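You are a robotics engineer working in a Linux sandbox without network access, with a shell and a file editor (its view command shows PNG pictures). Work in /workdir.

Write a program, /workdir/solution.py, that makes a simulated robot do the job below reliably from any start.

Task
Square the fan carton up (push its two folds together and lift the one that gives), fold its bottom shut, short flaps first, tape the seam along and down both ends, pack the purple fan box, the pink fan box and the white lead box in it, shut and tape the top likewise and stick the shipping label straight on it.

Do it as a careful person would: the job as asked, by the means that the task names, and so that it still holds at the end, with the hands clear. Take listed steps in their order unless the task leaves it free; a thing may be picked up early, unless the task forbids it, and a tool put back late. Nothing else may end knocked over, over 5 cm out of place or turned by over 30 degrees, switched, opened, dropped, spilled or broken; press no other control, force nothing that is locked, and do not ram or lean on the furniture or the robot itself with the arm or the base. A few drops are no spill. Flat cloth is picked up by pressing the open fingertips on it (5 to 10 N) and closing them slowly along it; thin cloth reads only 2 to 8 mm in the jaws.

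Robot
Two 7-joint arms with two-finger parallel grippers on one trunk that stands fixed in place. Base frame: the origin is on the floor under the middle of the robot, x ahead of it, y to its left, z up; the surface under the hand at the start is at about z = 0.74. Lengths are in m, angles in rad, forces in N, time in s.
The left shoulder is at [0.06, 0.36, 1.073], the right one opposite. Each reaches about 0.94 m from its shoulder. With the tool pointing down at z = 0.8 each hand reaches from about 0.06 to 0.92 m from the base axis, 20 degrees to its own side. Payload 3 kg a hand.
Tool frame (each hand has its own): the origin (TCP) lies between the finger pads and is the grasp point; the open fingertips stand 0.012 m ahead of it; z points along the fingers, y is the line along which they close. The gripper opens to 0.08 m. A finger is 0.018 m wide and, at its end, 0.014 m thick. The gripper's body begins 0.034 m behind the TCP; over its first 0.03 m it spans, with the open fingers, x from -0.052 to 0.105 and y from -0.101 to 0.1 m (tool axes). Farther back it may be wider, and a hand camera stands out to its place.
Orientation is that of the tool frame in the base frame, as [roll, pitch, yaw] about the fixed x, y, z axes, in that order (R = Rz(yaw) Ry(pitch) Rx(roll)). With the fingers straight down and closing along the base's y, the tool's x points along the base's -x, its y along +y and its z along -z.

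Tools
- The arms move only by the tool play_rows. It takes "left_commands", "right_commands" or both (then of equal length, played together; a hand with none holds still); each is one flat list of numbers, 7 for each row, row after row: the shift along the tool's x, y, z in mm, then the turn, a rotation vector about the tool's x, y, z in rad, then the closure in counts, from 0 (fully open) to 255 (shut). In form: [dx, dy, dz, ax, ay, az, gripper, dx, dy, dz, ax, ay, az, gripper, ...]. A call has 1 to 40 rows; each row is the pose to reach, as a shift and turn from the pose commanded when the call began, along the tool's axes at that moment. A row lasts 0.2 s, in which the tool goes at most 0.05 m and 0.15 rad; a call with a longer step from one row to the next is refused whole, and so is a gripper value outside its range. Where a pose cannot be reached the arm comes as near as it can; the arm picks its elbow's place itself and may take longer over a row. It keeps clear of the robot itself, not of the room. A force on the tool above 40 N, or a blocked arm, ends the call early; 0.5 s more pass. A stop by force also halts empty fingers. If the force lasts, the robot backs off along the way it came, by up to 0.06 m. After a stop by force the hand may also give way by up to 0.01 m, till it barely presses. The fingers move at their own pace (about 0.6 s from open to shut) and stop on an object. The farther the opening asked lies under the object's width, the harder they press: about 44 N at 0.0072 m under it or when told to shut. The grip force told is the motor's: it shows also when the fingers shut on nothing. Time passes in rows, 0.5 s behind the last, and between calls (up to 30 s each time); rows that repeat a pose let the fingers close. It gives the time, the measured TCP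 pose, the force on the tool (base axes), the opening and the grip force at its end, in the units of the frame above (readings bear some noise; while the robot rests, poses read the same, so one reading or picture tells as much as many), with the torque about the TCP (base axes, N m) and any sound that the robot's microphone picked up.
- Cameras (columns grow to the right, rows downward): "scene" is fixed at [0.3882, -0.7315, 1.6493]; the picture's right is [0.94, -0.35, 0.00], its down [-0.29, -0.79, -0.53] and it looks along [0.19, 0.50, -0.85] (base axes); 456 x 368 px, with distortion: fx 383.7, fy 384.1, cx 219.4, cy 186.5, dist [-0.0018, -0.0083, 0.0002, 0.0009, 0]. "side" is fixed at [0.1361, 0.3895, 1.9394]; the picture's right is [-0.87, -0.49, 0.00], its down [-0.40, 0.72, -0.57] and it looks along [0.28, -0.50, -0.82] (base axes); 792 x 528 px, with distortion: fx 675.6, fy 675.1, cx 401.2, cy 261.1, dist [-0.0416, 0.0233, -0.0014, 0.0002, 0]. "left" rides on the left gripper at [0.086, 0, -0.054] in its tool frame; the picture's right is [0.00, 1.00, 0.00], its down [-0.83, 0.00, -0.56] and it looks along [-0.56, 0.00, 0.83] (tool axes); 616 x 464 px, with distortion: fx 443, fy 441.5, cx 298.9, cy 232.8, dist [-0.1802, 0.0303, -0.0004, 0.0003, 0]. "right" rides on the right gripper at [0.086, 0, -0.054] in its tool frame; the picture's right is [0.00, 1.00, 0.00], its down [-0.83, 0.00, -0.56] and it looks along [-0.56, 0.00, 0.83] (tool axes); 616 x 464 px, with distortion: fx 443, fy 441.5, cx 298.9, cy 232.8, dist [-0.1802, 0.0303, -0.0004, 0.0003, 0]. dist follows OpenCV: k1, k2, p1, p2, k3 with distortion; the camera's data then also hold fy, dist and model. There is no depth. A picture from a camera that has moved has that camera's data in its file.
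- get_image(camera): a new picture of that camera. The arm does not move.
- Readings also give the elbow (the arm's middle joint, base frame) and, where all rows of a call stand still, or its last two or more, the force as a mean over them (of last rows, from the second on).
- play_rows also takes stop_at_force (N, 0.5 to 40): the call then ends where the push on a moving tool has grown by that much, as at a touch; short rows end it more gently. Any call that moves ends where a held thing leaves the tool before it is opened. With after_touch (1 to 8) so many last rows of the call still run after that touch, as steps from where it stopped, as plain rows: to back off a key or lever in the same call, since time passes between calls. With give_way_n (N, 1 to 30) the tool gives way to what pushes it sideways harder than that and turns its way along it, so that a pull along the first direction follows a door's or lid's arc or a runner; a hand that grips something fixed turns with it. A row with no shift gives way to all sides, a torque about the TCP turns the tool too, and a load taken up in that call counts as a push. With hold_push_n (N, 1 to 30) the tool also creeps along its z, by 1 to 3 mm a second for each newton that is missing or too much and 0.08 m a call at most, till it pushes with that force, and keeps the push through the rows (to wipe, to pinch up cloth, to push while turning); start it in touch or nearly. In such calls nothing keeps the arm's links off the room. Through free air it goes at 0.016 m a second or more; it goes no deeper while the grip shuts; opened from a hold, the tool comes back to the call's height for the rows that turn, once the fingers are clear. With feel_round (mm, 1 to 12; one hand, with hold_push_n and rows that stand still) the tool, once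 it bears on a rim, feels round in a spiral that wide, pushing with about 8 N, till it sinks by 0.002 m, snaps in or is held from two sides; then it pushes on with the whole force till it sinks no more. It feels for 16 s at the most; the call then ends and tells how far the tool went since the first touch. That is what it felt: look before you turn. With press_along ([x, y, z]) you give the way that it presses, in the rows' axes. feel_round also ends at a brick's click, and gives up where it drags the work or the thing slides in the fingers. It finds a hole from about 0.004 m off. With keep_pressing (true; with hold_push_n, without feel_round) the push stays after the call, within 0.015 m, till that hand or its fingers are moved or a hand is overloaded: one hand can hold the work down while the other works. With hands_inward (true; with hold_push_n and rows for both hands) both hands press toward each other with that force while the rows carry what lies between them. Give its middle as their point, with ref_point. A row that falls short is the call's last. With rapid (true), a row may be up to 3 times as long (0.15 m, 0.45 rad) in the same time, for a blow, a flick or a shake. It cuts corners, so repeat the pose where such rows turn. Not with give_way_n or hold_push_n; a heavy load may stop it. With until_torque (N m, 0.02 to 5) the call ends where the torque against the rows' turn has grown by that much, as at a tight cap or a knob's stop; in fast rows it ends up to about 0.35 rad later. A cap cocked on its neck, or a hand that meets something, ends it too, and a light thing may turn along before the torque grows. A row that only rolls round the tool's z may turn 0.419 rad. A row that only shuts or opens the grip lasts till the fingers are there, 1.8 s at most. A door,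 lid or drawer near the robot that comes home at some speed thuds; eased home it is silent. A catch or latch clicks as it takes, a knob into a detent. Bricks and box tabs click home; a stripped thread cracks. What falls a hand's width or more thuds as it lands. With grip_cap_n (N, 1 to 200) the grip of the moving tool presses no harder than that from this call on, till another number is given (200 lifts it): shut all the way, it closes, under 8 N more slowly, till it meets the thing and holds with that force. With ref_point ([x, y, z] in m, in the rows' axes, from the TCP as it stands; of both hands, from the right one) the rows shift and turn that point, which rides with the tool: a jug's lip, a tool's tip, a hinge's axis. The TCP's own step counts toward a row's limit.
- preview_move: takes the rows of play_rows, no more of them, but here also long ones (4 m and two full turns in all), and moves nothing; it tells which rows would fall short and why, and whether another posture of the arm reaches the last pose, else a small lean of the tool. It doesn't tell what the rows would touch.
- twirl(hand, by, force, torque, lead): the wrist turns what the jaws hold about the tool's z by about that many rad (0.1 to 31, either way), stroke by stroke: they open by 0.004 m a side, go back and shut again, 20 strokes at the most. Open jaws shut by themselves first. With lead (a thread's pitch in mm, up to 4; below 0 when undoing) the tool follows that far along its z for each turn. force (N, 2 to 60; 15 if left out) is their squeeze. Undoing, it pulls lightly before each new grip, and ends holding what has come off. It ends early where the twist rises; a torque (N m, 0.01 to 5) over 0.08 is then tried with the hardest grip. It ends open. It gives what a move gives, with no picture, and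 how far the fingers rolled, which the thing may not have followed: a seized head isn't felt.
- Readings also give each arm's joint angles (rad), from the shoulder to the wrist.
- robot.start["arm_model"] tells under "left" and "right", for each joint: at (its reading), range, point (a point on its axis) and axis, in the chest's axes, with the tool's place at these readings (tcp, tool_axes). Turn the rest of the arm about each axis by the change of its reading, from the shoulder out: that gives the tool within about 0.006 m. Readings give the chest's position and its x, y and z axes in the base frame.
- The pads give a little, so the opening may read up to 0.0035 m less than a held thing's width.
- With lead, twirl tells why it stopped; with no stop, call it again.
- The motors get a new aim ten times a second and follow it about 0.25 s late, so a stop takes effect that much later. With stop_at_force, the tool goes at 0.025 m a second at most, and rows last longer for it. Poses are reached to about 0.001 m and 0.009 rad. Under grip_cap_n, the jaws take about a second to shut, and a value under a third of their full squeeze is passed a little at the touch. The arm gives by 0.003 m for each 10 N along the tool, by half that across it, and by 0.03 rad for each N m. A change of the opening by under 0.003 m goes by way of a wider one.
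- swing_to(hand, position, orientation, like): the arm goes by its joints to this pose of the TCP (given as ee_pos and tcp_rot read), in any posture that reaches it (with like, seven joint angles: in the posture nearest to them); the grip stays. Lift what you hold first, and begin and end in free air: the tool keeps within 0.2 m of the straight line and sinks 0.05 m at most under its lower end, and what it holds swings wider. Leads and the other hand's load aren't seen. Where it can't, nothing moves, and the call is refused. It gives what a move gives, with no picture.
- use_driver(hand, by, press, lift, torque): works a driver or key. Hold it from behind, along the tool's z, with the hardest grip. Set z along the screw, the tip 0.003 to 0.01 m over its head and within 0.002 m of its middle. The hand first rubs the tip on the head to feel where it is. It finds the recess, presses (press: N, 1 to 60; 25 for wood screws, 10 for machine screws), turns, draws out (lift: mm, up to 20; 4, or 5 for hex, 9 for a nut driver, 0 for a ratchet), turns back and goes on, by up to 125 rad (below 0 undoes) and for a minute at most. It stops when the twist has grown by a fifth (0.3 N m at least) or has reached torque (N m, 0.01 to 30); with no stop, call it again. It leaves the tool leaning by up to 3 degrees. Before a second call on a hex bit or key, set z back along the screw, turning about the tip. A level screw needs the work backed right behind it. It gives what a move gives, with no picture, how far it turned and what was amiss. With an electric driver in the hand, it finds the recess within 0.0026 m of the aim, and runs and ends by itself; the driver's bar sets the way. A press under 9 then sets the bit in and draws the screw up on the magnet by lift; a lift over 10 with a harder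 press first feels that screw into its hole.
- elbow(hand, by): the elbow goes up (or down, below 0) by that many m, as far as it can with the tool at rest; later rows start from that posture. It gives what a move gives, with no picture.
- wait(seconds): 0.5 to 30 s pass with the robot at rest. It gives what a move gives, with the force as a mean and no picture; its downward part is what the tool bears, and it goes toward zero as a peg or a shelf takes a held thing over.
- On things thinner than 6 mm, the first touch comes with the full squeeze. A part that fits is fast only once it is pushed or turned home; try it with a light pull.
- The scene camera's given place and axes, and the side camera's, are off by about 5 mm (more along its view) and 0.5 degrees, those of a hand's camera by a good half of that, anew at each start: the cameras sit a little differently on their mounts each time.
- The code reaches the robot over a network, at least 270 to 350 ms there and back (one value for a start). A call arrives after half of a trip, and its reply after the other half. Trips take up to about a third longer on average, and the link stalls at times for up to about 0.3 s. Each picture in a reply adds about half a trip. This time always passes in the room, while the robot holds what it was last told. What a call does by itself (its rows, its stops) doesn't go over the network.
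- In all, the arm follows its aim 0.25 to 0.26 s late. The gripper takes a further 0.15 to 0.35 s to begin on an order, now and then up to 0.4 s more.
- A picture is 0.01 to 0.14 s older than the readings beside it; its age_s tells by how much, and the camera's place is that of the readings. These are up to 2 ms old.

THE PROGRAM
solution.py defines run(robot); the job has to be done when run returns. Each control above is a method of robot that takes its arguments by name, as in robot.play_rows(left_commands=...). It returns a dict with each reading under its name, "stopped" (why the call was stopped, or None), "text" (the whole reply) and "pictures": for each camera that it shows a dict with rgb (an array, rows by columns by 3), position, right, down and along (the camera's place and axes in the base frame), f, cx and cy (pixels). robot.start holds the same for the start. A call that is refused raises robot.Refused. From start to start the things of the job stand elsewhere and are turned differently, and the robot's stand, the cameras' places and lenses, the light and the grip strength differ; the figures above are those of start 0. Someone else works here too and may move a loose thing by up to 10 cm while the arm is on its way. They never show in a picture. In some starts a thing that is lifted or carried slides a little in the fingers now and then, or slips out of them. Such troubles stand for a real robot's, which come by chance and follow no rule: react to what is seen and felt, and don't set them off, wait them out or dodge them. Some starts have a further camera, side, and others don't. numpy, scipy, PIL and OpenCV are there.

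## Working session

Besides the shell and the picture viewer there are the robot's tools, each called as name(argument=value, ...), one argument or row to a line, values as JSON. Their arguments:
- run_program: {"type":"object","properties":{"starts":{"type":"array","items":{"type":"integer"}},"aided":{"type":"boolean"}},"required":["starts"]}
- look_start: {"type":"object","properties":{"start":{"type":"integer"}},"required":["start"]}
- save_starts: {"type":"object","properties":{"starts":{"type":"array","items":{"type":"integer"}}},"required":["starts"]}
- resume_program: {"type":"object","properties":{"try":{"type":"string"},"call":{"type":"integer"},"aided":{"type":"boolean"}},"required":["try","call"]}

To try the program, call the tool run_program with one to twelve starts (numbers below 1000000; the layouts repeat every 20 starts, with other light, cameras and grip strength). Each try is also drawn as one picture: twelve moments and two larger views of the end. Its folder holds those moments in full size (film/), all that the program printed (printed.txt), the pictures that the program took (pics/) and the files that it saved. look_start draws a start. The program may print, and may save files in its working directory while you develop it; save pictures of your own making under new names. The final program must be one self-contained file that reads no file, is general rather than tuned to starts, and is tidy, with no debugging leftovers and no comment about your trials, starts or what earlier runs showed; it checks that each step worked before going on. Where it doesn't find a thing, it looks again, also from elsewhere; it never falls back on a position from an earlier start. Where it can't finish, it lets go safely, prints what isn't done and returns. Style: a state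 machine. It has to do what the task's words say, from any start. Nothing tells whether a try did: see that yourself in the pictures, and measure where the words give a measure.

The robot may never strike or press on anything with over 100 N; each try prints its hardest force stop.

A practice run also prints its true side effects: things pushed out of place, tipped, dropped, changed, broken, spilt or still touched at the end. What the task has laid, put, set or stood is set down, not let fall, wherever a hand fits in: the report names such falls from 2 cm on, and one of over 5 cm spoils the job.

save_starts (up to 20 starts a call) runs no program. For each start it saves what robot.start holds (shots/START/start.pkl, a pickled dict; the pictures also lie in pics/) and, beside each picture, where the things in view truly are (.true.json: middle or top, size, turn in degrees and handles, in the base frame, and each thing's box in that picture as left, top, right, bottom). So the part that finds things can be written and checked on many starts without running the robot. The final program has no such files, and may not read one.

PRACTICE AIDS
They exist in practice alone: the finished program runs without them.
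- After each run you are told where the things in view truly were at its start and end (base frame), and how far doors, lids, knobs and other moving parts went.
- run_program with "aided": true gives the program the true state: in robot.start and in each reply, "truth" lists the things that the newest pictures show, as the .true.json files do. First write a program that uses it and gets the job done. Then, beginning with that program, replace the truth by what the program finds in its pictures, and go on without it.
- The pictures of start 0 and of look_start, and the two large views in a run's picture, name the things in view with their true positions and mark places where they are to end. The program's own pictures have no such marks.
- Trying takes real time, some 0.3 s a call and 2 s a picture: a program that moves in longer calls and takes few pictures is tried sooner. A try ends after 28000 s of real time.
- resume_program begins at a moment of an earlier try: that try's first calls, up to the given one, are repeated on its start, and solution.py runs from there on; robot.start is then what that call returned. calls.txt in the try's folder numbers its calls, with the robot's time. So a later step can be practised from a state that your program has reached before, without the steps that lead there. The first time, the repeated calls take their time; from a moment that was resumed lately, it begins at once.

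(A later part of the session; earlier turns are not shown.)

View /workdir/runs/058_start317/film.png

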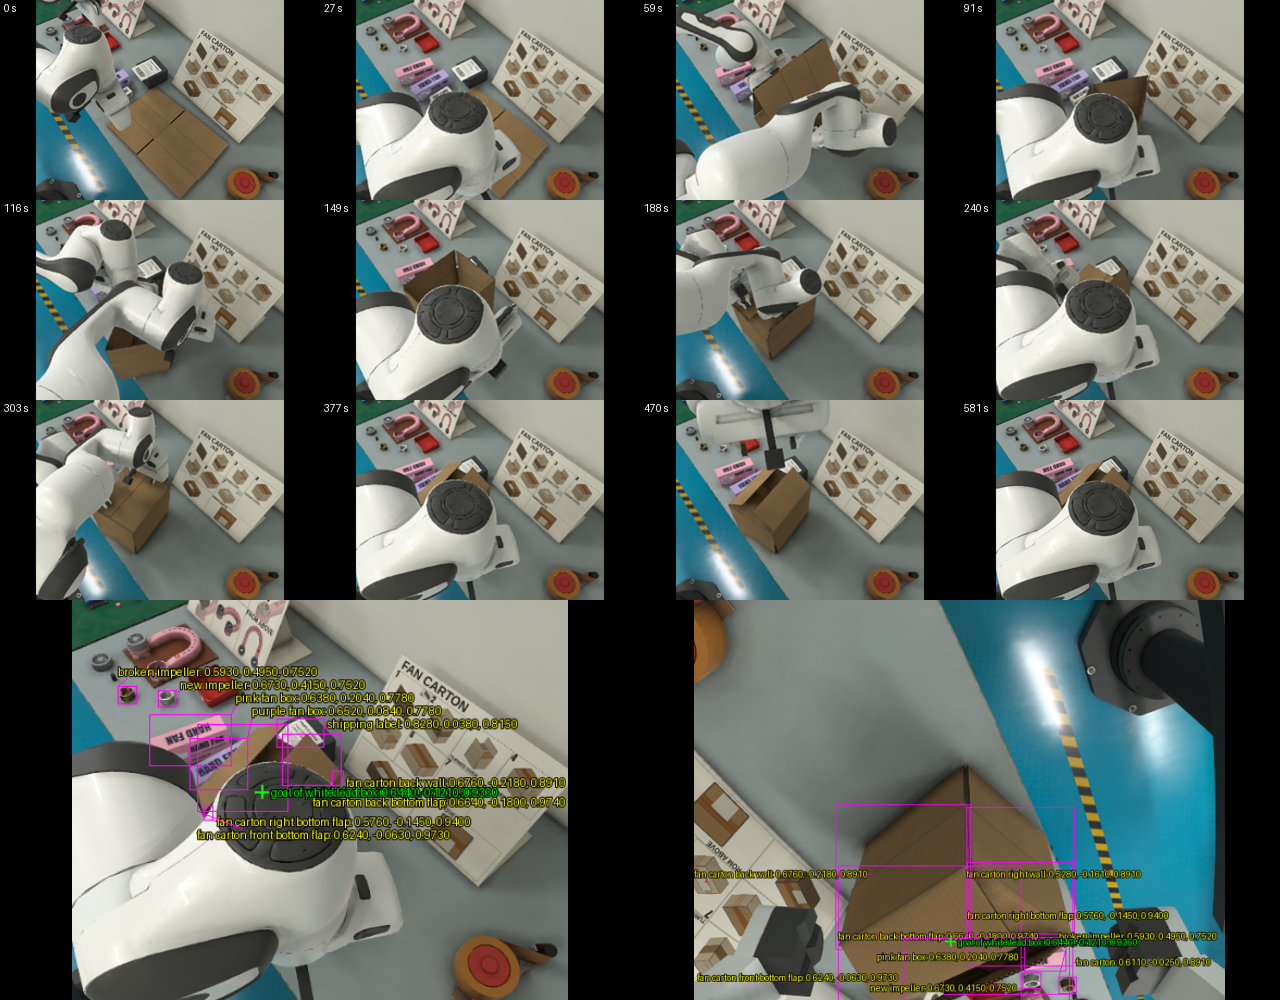

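```bash
cd /workdir && ls && wc -l core.py things.py sight.py eyes.py job.py dev.py && cat mk.sh
```

```text
__pycache__
aa.pkl
aa.py
aa2.py
aa3.py
bak
cal.py
clear.py
core.py
dev.py
dl.py
drawlay.py
edit51.py
edit52.py
edit53.py
edit54.py
edit55.py
edit56.py
edit57.py
edit58.py
exp.py
exp_diamond.py
exp_drop.py
exp_flip.py
exp_foldb.py
exp_gun.py
exp_jam.py
exp_label.py
exp_look.py
exp_old.py
exp_pry.py
exp_sq.py
exp_stand.py
extra.json
eyes.py
fake.py
fake.txt
fake_all.txt
fakejob.py
finds.py
good045.py
gunslip.py
gunt.py
ikfit.py
job.py
job_old.py
kin.py
lay2.py
layouts.py
lib0.py
logs.py
margins.py
mk.sh
mkextra.py
mont.py
pic.py
pics
roller.py
runs
scan.py
scan.txt
scan2.py
scan3.py
scan4.py
scan5.py
scan_old.txt
seam.py
seq.py
shapes.py
shots
sight.py
slips.py
snd.py
solution.py
start0
stations.py
su.py
t.py
t_att.py
t_box.py
t_cl.py
t_edge.py
t_edge2.py
t_end.py
t_end2.py
t_flat.py
t_gain.py
t_gap.py
t_h2.py
t_handle.py
t_hold.py
t_in.py
t_lay.py
t_moved.py
t_pink.py
t_pink2.py
t_pivot.py
t_plan.py
t_roll.py
t_seam.py
t_slide.py
t_tape.py
t_tape2.py
t_w.py
tb.py
things.py
tp.py
trace.py
v
vc.py
vt.py
wall.py
   411 core.py
   103 things.py
   297 sight.py
   151 eyes.py
   894 job.py
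    84 dev.py
  1940 total
#!/bin/bash
cd /workdir
{ cat ${SRC:-core.py things.py sight.py eyes.py job.py}; if [ -n "$1" ]; then echo "REPLAY=('$(basename $(ls -d runs/$1*))',$2)"; else echo "REPLAY=None"; fi; echo "LENIENT=${LENIENT:-0}"; echo "FORCED='${FORCED}'"; echo "EXPERIMENT='${EXP}'"; [ -n "$EXP" ] && cat $EXP; cat dev.py; } > solution.py
python3 -m py_compile solution.py
```

```bash
cd /workdir && cat core.py things.py
```

```text
"""Squares a flat carton up, tapes its bottom, packs three boxes in it, tapes its top and labels it.

`run` steps through the states of `Job`. The job sees through `Eyes` and acts through `Hands`.
"""
from collections import Counter
from contextlib import suppress
from itertools import product

import cv2
import numpy as np
from scipy.ndimage import binary_fill_holes
from scipy.spatial.transform import Rotation

# ---------------------------------------------------------------------------
# Geometry. Lengths are in metres, angles in degrees, poses are 4 x 4 matrices.
# ---------------------------------------------------------------------------

X, Y, Z = np.eye(3)
norm = np.linalg.norm
inv = np.linalg.inv


def cos(angle):
    return np.cos(np.radians(angle))


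def sin(angle):
    return np.sin(np.radians(angle))


def unit(v):
    return np.asarray(v, float) / norm(v)


def heading(angle):
    """The level unit vector at this bearing."""
    return np.array([cos(angle), sin(angle), 0.0])


def bearing(v):
    return np.degrees(np.arctan2(v[1], v[0]))


def wrap(angle, period=360):
    return (angle + period / 2) % period - period / 2


def rotation(axis, angle):
    return Rotation.from_rotvec(unit(axis) * np.radians(angle)).as_matrix()


def axes(along, side):
    """The orientation whose z is `along` and whose x lies towards `side`."""
    z = unit(along)
    x = unit(side - z * (side @ z))
    return np.column_stack([x, np.cross(z, x), z])


def leaning(side, angle, camera):
    """Fingers down, the camera towards `camera`, then the wrist leant over towards `side`."""
    return rotation(np.cross(Z, side), angle) @ axes(-Z, camera)


def pose(point=(0, 0, 0), turn=np.eye(3), at=(0, 0, 0)):
    """The pose with orientation `turn` that puts its own point `at` on `point`."""
    result = np.eye(4)
    result[:3, :3] = turn
    result[:3, 3] = np.asarray(point, float) - turn @ np.asarray(at, float)
    return result


def placed(points, p):
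    return np.asarray(points) @ p[:3, :3].T + p[:3, 3]


def shifted(p, by):
    return pose(p[:3, 3] + by, p[:3, :3])


def turned(p, axis, angle, about):
    return pose(about, rotation(axis, angle), about) @ p


def step_between(a, b):
    """Shift and rotation vector from pose a to pose b, in the axes of a."""
    return a[:3, :3].T @ (b[:3, 3] - a[:3, 3]), Rotation.from_matrix(a[:3, :3].T @ b[:3, :3]).as_rotvec()


def blend(a, b, share):
    shift, turn = step_between(a, b)
    return a @ pose(shift * share, Rotation.from_rotvec(turn * share).as_matrix())


def resample(paths, longest, widest):
    """Cut paths that are played together into equal numbers of small steps."""
    rows = [[] for _ in paths]
    for k in range(1, max(map(len, paths))):
        legs = [(path[min(k - 1, len(path) - 1)], path[min(k, len(path) - 1)]) for path in paths]
        steps = [step_between(*leg) for leg in legs]
        count = max(1, int(np.ceil(max(max(norm(d) / longest, norm(a) / widest) for d, a in steps) - 1e-6)))
        for row, leg in zip(rows, legs):
            row += [blend(*leg, i / count) for i in range(1, count + 1)]
    return rows


class Trouble(Exception):
    """A step did not work."""


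# ---------------------------------------------------------------------------
# The arms
# ---------------------------------------------------------------------------

HANDS = ('left', 'right')
TIP = 0.012                     # the fingertips, ahead of the tool's origin
FINGER_WIDTH, FINGER_THICKNESS = 0.018, 0.014
WIDE_OPEN = 0.08
WRIST, CAMERA = (0, 0, -0.207), (0.10, 0, -0.07)   # in the tool's frame
HOME = {'left': (0.46, 0.30, 1.33), 'right': (0.48, -0.46, 1.35)}   # of the wrists, where the hands are free to turn
PARKED = {'left': (0.36, 0.58, 1.40), 'right': (0.38, -0.56, 1.40)}  # and where they are out of each other's way
SAFE_HEIGHT = 1.07              # of the tool, over all that stands on the table
PLAN_STEP = (0.04, 0.2)         # metres and radians between the poses of a plan
FIXED_BALLS = 5                 # how many of an arm's balls lie in its foot and shoulder
HAND_BALLS = np.array([(0, -0.07, -0.07, 0.035), (0, 0.07, -0.07, 0.035), (*CAMERA, 0.02), (0.045, 0.045, -0.13, 0.03),
                       (0, 0, -0.14, 0.046), (0, 0, -0.2, 0.05), (0, 0, -0.245, 0.045)])    # they fill it out: centre, radius


def other(hand):
    return HANDS[hand == 'left']


def hand_balls(*poses):
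    return np.vstack([np.column_stack([placed(HAND_BALLS[:, :3], p), HAND_BALLS[:, 3]]) for p in poses])


def gaps(arms, balls):
    """How far each of many arms is from the nearest of these balls."""
    return (norm(arms[:, :, None, :3] - balls[:, :3], axis=3) - arms[:, :, None, 3] - balls[:, 3]).min((1, 2))


class Arm:
    """Kinematics of one arm, worked for many postures at a time."""

    def __init__(self, start, hand):
        model = start['arm_model'][hand]
        chest = pose(start['chest position'], np.array(start['chest axes']).T)
        self.rest = np.array(model['at'])
        self.low, self.high = np.array(model['range']).T
        self.low[3] = 0.5       # the elbow is straight here
        self.points = np.array(model['point']) @ chest[:3, :3].T + chest[:3, 3]
        self.axes = np.array([unit(a) for a in np.array(model['axis']) @ chest[:3, :3].T])
        tool = np.array(model['tool_axes'])
        self.tool = chest @ pose(model['tcp'], axes(tool[2], tool[0]))
        self.skew = np.cross(np.eye(3), self.axes[:, None])
        self.shoulder = self.points[0]
        self.overhang = CAMERA  # the point of the hand or its load that stands out most, in the tool's frame

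    def chain(self, joints):
        """Tool position, tool orientation, joint points and joint axes of each posture."""
        change = (joints - self.rest)[..., None, None]
        turns = np.eye(3) + np.sin(change) * self.skew + (1 - np.cos(change)) * (self.skew @ self.skew)
        turn, shift = np.tile(np.eye(3), (len(joints), 1, 1)), 0
        points, directions = np.empty((2, len(joints), 7, 3))
        for i in range(7):
            points[:, i] = turn @ self.points[i] + shift
            directions[:, i] = turn @ self.axes[i]
            turn = turn @ turns[:, i]
            shift = points[:, i] - turn @ self.points[i]
        return turn @ self.tool[:3, 3] + shift, turn @ self.tool[:3, :3], points, directions

    def solve(self, joints, goal, rounds, moving=np.ones(7)):
        """Bring each posture to the pose with the least joint motion, as the robot does."""
        for _ in range(rounds):
            place, turn, points, directions = self.chain(joints)
            twist = Rotation.from_matrix(goal[:3, :3] @ turn.transpose(0, 2, 1)).as_rotvec()
            error = np.hstack([goal[:3, 3] - place, 0.3 * twist])
            levers = np.dstack([np.cross(directions, place[:, None] - points), 0.3 * directions]) * moving[:, None]
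            square = levers.transpose(0, 2, 1) @ levers + 1e-4 * np.eye(6)
            change = (levers @ np.linalg.solve(square, error[..., None]))[..., 0]
            change /= np.maximum(1, np.abs(change).max(1, keepdims=True) / 0.5)
            joints = np.clip(joints + change, self.low, self.high)
        return joints, norm(error, axis=1), points, directions

    def balls(self, points, directions):
        """Balls that fill out the arm in each posture, from its foot to the wrist."""
        shoulder, upper, elbow, wrist = points[:, 0], points[:, 2], points[:, 3], points[:, 4]
        forearm, inward = -np.sign(self.shoulder[1]) * directions[:, 4:6].transpose(1, 0, 2)
        balls = [*[(shoulder - Z * down, 0.065) for down in (0.2, 0.1)],
                 *[(shoulder + directions[:, 1] * out, 0.072) for out in (-0.07, 0, 0.07)],
                 *[(shoulder + (upper - shoulder) * share, 0.065) for share in (0.35, 0.65, 1)], (elbow, 0.09),
                 *[(wrist - forearm * back + inward * out, radius) for back, out, radius in
                   ((0.3, 0, 0.06), (0.22, 0.01, 0.06), (0.14, 0.07, 0.035), (0.07, 0.085, 0.035), (0, 0.08, 0.042), (0, 0, 0.053))]]
        return np.stack([np.column_stack([centre, np.full(len(centre), radius)]) for centre, radius in balls], axis=1)

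    def best_posture(self, rows, obstacles):
        """The posture from which these poses follow best, the strain of it, and the arm's balls at each pose.

        Strain grows as joints near their ends, and as the arm nears each pose's obstacles or what its hand carries,
        and as the elbow sinks, swings round or sticks out.
        """
        seeds = np.array([[0, 0.2, swivel, 2, twist, 1.2, roll] for swivel in np.linspace(-1.8, 1.8, 13)
                          for twist in (-2, -0.7, 0.7, 2) for roll in (-2.6, -0.8, 1)])
        first, error, _, _ = self.solve(seeds, rows[0], 25, moving=np.array([1, 1, 0, 1, 1, 1, 1]))
        first = first[error < 1e-3]
        if not len(first):
            return None, np.inf, [np.empty((0, 4))] * len(rows)
        joints = first = first[np.unique(first.round(1), axis=0, return_index=True)[1]]
        worst, trail = np.zeros((8, len(first))), []
        for goal, others in zip(rows, obstacles):
            joints, error, points, directions = self.solve(joints, goal, 3)
            margin = np.minimum(joints - self.low, self.high - joints).min(1)
            elbow, wrist, arm = points[:, 3], points[:, 4], self.balls(points, directions)
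            own_room = gaps(arm[:, :12], np.array([[*placed(self.overhang, goal), 0]]))
            sideways = np.cross(wrist - self.shoulder, Z)
            swung = abs(((elbow - self.shoulder) * sideways).sum(1)) / norm(sideways, axis=1)
            worst = np.maximum(worst, [1 - margin / 0.45, error / 0.004, (0.08 - gaps(arm, others)) / 0.04, (0.07 - own_room) / 0.03,
                                       (self.shoulder[2] + 0.12 - elbow[:, 2]) / 0.2, swung / 0.35, abs(joints - first)[:, 2] - 1.5,
                                       (abs(elbow[:, 1]) - np.maximum(0.56, abs(wrist[:, 1]))) / 0.06])
            trail.append(arm)
        strain = (worst ** 2).sum(0) + 0.03 * first[:, 2] ** 2 + 0.01 * first[:, 4] ** 2
        best = np.argmin(strain)
        return first[best], strain[best], [arm[best] for arm in trail]


class Hands:
    """Both hands: what they were last told, what they read, and the moves that the job is made of."""

    def __init__(self, robot):
        self.robot = robot
        self.reply = robot.start
        self.arms = {hand: Arm(robot.start, hand) for hand in HANDS}
        self.aim = {hand: self.measured(hand) for hand in HANDS}
        self.opening = {hand: self.gap(hand) for hand in HANDS}
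        self.home, self.ahead = dict(HOME), dict.fromkeys(HANDS, 0)
        self.heard = []

    def load(self, hand, overhang=CAMERA, ahead=0):
        """Note what now stands out from a hand, and how much farther ahead its home is for that load."""
        self.arms[hand].overhang, self.ahead[hand] = overhang, ahead

    def at_home(self, hand, turn):
        return pose(self.home[hand] + self.ahead[hand] * (X - Z / 2), turn, WRIST)

    def measured(self, hand):
        turn = Rotation.from_euler('xyz', self.reply[hand + '_tcp_rot']).as_matrix()
        return pose(self.reply[hand + '_ee_pos'], turn)

    def force(self, hand):
        return np.array(self.reply[hand + '_force'])

    def torque(self, hand):
        return np.array(self.reply[hand + '_moment'])

    def gap(self, hand):
        return self.reply[hand + '_finger_gap']

    def holds(self, hand, width):
        return max(width - 0.004, 0.0015) < self.gap(hand) < width + 0.004

    def wait(self, seconds):
        self.reply = self.robot.wait(seconds=seconds)

    def move(self, left=None, right=None, speed=0.2, spin=0.65, dwell=0, **options):
        """Take either hand or both through a pose or a list of poses. Tells whether a touch ended it."""
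        goals = {hand: path for hand, path in zip(HANDS, (left, right)) if path is not None}
        paths = [[self.aim[hand]] + (path if isinstance(path, list) else [path]) for hand, path in goals.items()]
        rows = [row + row[-1:] * dwell for row in resample(paths, speed * 0.2, spin * 0.2)]
        for first in range(0, len(rows[0]), 40):
            if self._play({hand: row[first:first + 40] for hand, row in zip(goals, rows)}, options):
                return True
        return False

    def _play(self, rows, options):
        commands = {}
        for hand, poses in rows.items():
            closure = round(255 * float(np.clip(1 - self.opening[hand] / WIDE_OPEN, 0, 1)))
            steps = [step_between(self.aim[hand], p) for p in poses]
            commands[hand + '_commands'] = [float(v) for d, a in steps for v in (*(d * 1000), *a, closure)]
        self.reply = self.robot.play_rows(**commands, **options)
        stopped, text = self.reply['stopped'], self.reply['text']
        self.heard += self.reply.get('heard', '').split(', ')
        touched = bool(stopped) and 'as much as was asked' in text
        for hand, poses in rows.items():
            if touched:
                way = poses[-1][:3, 3] - self.aim[hand][:3, 3]
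                gone = (self.measured(hand)[:3, 3] - self.aim[hand][:3, 3]) @ way / max(way @ way, 1e-9)
                self.aim[hand] = blend(self.aim[hand], poses[-1], gone)
            else:
                self.aim[hand] = poses[-1]
        if stopped:
            self.settle(*(set(HANDS) - set(rows)))
        if (stopped and not touched) or 'out of reach' in text or 'leant' in text:
            self.settle(*(HANDS if 'is now the measured one' in text else rows))
            raise Trouble('a move was cut short: %s' % (stopped or 'out of reach'))
        return touched

    def settle(self, *hands):
        """Count further moves from where the hands really are."""
        for hand in hands:
            self.aim[hand] = self.measured(hand)

    def shift(self, left=None, right=None, **options):
        """Move either hand or both by a vector."""
        goals = {hand: shifted(self.aim[hand], by) for hand, by in zip(HANDS, (left, right)) if by is not None}
        return self.move(**goals, **options)

    def touch(self, force, left=None, right=None):
        """Move on by a vector, at the most, until something is met. Tells whether it was."""
        return self.shift(left, right, speed=0.02, stop_at_force=force)

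    def bear(self, force, reach, push=None, stiffness=2500, **ways):
        """Move either hand or both on along their ways till they push with this force. Tells how far that was.

        Unlike a touch, this leaves the other hand's push as it is.
        """
        gone = 0
        while gone < reach:
            missing = force - (push() if push else np.mean([-self.force(hand) @ way for hand, way in ways.items()]))
            if missing < min(0.12 * force, 1.5):
                return gone
            step = min(missing / stiffness, reach - gone + 1e-4)
            self.shift(**{hand: way * step for hand, way in ways.items()}, speed=0.03, dwell=2)
            gone += step
        raise Trouble('nothing to press on for: %s' % ' and '.join(ways))

    def grip(self, left=None, right=None, squeeze=200):
        """Set the opening of either hand or both, standing still."""
        hands = {hand: gap for hand, gap in zip(HANDS, (left, right)) if gap is not None}
        self.opening.update(hands)
        self.move(**{hand: self.aim[hand] for hand in hands}, dwell=2, grip_cap_n=squeeze)

    def round_trips(self, paths):
        """The poses in which the hands go from home along their paths, in step, and back."""
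        length = max(map(len, paths.values()))
        trips = [[self.at_home(hand, path[0][:3, :3]), *path, *path[-1:] * (length - len(path)),
                  self.at_home(hand, path[-1][:3, :3])] for hand, path in paths.items()]
        return {hand: trip[:1] + rows for hand, trip, rows in zip(paths, trips, resample(trips, *PLAN_STEP))}

    def plan(self, clear_of=(), later=(), **paths):
        """For each hand: its pose at home, the posture to begin its path in, and the strain.

        A single hand keeps clear of the resting arm, and of that hand's poses `clear_of`.
        Its path goes on through the poses `later`, by which time that arm has left.
        """
        trips, plans = self.round_trips({hand: [*path, *later] for hand, path in paths.items()}), {}
        if len(paths) == 1:
            (hand, rows), = trips.items()
            resting = self.arms[other(hand)]
            arm, = resting.balls(*resting.chain(np.array([self.reply[other(hand) + '_joint angles']]))[2:])
            early = len(resample([[rows[0], *paths[hand]]], *PLAN_STEP)[0]) if later else len(rows)
            obstacles = [np.vstack([arm if k <= early else arm[:FIXED_BALLS], hand_balls(self.aim[other(hand)], *clear_of)])
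                         for k in range(len(rows))]
            return {hand: (rows[0], *self.arms[hand].best_posture(rows, obstacles)[:2])}
        trail = [np.empty((0, 4))] * len(trips['left'])
        for hand in ('right', 'left', 'right'):
            obstacles = [np.vstack([arm, hand_balls(p)]) for arm, p in zip(trail, trips[other(hand)])]
            posture, strain, trail = self.arms[hand].best_posture(trips[hand], obstacles)
            plans[hand] = (trips[hand][0], posture, strain)
        return plans

    def strain(self, hand, path):
        """How hard a path is for one arm while the other is parked."""
        rows = self.round_trips({hand: path})[hand]
        return self.arms[hand].best_posture(rows, [np.array([[*PARKED[other(hand)], 0.1]])] * len(rows))[1]

    def park(self, hand):
        self.prepare(**{hand: [pose(PARKED[hand], axes(-Z, -X), WRIST)]})

    def go_home(self, *hands):
        self.move(**{hand: self.at_home(hand, self.aim[hand][:3, :3]) for hand in hands})

    def retreat(self, *hands):
        """Back off, rise and go home, as far as each can be done; where no straight way leads home, swing there."""
        with suppress(Trouble):
            self.shift(**{hand: Z * 0.01 - self.aim[hand][:3, 2] * 0.03 for hand in hands}, speed=0.05)
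        with suppress(Trouble):
            self.shift(**{hand: Z * np.clip(SAFE_HEIGHT - self.aim[hand][2, 3], 0.001, 0.25) for hand in hands}, speed=0.1)
        try:
            self.go_home(*hands)
        except Trouble:
            for hand in hands:
                goal = self.at_home(hand, axes(-Z, -X))
                self.swing(hand, goal, self.plan(**{hand: [goal]})[hand][1])

    def prepare(self, clear_of=(), later=(), **paths):
        """By way of home, bring each hand to the first pose of its path, in a posture that suits all of it."""
        self.go_home(*paths)
        for hand, (home, posture, _) in self.plan(clear_of, later, **paths).items():
            self.swing(hand, home, posture)
        self.move(**{hand: path[0] for hand, path in paths.items()}, dwell=2)

    def swing(self, hand, goal, posture):
        """Go to a pose and posture by the joints; in two halves, if the robot finds no way in one."""
        if posture is None:
            raise Trouble('the %s arm has no posture for its next step' % hand)
        try:
            self._swing(hand, goal, posture)
        except self.robot.Refused:
            half_way = (posture + self.reply[hand + '_joint angles']) / 2
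            (place,), (turn,), _, _ = self.arms[hand].chain(half_way[None])
            self._swing(hand, pose(place, turn), half_way)
            self._swing(hand, goal, posture)

    def _swing(self, hand, goal, posture):
        angles = (Rotation.from_rotvec([1e-4, 2e-4, 0]) * Rotation.from_matrix(goal[:3, :3])).as_euler('xyz')
        self.reply = self.robot.swing_to(hand=hand, position=goal[:3, 3].tolist(), orientation=angles.tolist(),
                                         like=posture.tolist())
        self.aim[hand] = goal
        if self.reply['stopped']:
            self.settle(*HANDS)
            raise Trouble('a swing was cut short: %s' % self.reply['stopped'])


# ---------------------------------------------------------------------------
# The things of the job. The place of one that lies on the table is (x, y, bearing).
# ---------------------------------------------------------------------------

TABLE = 0.74
LENGTH, WIDTH = 0.24, 0.20      # of the carton's panels
HALF_LENGTH, HALF_WIDTH = 0.1218, 0.1018    # from its middle to the middle of the card
CARD = 0.0035
OUTER_LENGTH, OUTER_WIDTH = HALF_LENGTH + CARD / 2, HALF_WIDTH + CARD / 2
WALL, FLAP = 0.094, 0.10        # between the short flaps' hinges; from hinge to tip
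RIM_UPSIDE_DOWN, RIM_UPRIGHT = 0.198, 0.0998    # height of the short flaps' hinges
LONG_HINGE = 0.004              # the long flaps' hinges, over those of the short ones
LID = LONG_HINGE + CARD / 2     # the face of the shut long flaps, likewise
FLAT_HALF = (LENGTH + WIDTH) / 2
# How far the near, far, left and right flap are folded in; those that were let go half way have sprung back.
OPEN, SHUT, SPRUNG = (0, 0, 0, 0), (), [(88, 88, 40, 0), (88, 88, 40, 40)]

ROLL, ROLLER = 0.055, 0.0135    # radii of the gun's roll of tape and of its roller
ROLLER_FROM_ROLL = np.array([0.107, -0.060, 0.029])     # from under the roll's middle, as the gun lies
GUN_GRIP = pose((-0.178, 0.033, 0), np.diag([-1.0, 1, -1]))     # the tool, in the roller's frame
HANDLE_WIDTH = 0.022
GRIP_STIFFNESS = 25             # N m for each radian that the gun is twisted in the jaws
HANDLE_END = (0.119, 0, 0)      # in the tool's frame
GUN_NOSE, GUN_TAIL = 0.121, -0.19   # from the roll's middle

BOXES = {'purple': (0.178, 0.054, 0.076), 'pink': (0.178, 0.054, 0.076), 'white': (0.10, 0.04, 0.04)}
LABEL_LENGTH, LABEL_WIDTH, FEEDER_HEIGHT = 0.114, 0.092, 0.075


def cuboid(low, high):
    return np.array([(x, y, z) for z in (low[2], high[2]) for x in (low[0], high[0]) for y in (low[1], high[1])])


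def block(length, width, top, foot=0):
    return cuboid((-length / 2, -width / 2, foot), (length / 2, width / 2, top))


def disc(radius, height):
    return np.array([heading(angle) * radius + Z * height for angle in range(0, 360, 15)])


def lying(place):
    return pose((place[0], place[1], TABLE), axes(Z, heading(place[2])))


def alike(place, another, distance, angle):
    return norm((place - another) / [distance, distance, angle]) < 1


HANDLE = cuboid((GUN_TAIL, -0.038, 0.016), (-0.059, -0.016, 0.044))
BARE_HANDLE = block(0.118, 0.023, 0.033, 0.005)     # what shows of it when the gun lies wrongly
HANDLE_TO_ROLL = 0.131          # from the middle of that
# The convex parts with which each thing takes up room on the table; the label's is its feeder.
BULK = {'gun': [HANDLE, disc(ROLL, 0), cuboid((0, -0.074, 0), (GUN_NOSE, -0.03, 0))],
        'label': [cuboid((-0.086, -0.06, 0), (0.057, 0.06, 0))],
        **{name: [block(*size)] for name, size in BOXES.items()}}
LABEL_WAY = cuboid((0.05, -0.05, 0), (0.22, 0.035, 0))     # what the hand needs ahead of the feeder


def rim_points(parts, place):
    """Points every few millimetres round the footprints of these parts."""
    points = []
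    for part in parts:
        ring = cv2.convexHull(placed(part, lying(place))[:, :2].astype(np.float32))[:, 0]
        points += [np.linspace(a, b, int(norm(b - a) / 0.005) + 2) for a, b in zip(ring, np.roll(ring, -1, axis=0))]
    return np.vstack(points)


class Carton:
    """A standing carton. `end` points along the seam towards the robot, `side` across it to the right."""

    def __init__(self, x, y, direction, corner, rim):
        self.place, self.rim = np.array([x, y, direction, corner]), rim
        self.middle, self.direction, self.corner = np.array([x, y, TABLE]), direction, corner
        self.end, self.side = heading(direction), heading(direction + corner)

    def point(self, along, across, up):
        """A point by its distances from the middle of the rim."""
        return self.middle + along * self.end + across * self.side + (self.rim + up) * Z

    def towards(self, goal, share):
        """The carton on its way to another place."""
        return Carton(*(self.place + (goal.place - self.place) * share), goal.rim)

    def walls(self):
        return np.array([self.point(*corner) for corner in block(2 * OUTER_LENGTH, 2 * OUTER_WIDTH, LID, -self.rim)])

    def flaps(self, angles):
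        """The near, far, left and right flap, each folded in by its angle."""
        near, far, left, right = angles
        short = [[self.point(sign * (HALF_LENGTH - r * sin(angle)), across, r * cos(angle))
                  for r in (0, FLAP) for across in (-WIDTH / 2, WIDTH / 2)] for sign, angle in ((1, near), (-1, far))]
        long = [[self.point(along, sign * (HALF_WIDTH - r * sin(angle)), LONG_HINGE + r * cos(angle))
                 for r in (0, FLAP) for along in (-LENGTH / 2, LENGTH / 2)] for sign, angle in ((-1, left), (1, right))]
        return list(np.array(short + long))

    def room(self, points, spots=None):
        """How far the nearest of these points is from its footprint, or from the area between spots (along, across)."""
        corners = self.walls() if spots is None else np.array([self.point(*spot, 0) for spot in spots])
        ring = cv2.convexHull(corners[:, :2].astype(np.float32))
        return min(-cv2.pointPolygonTest(ring, (float(x), float(y)), True) for x, y in points)
```

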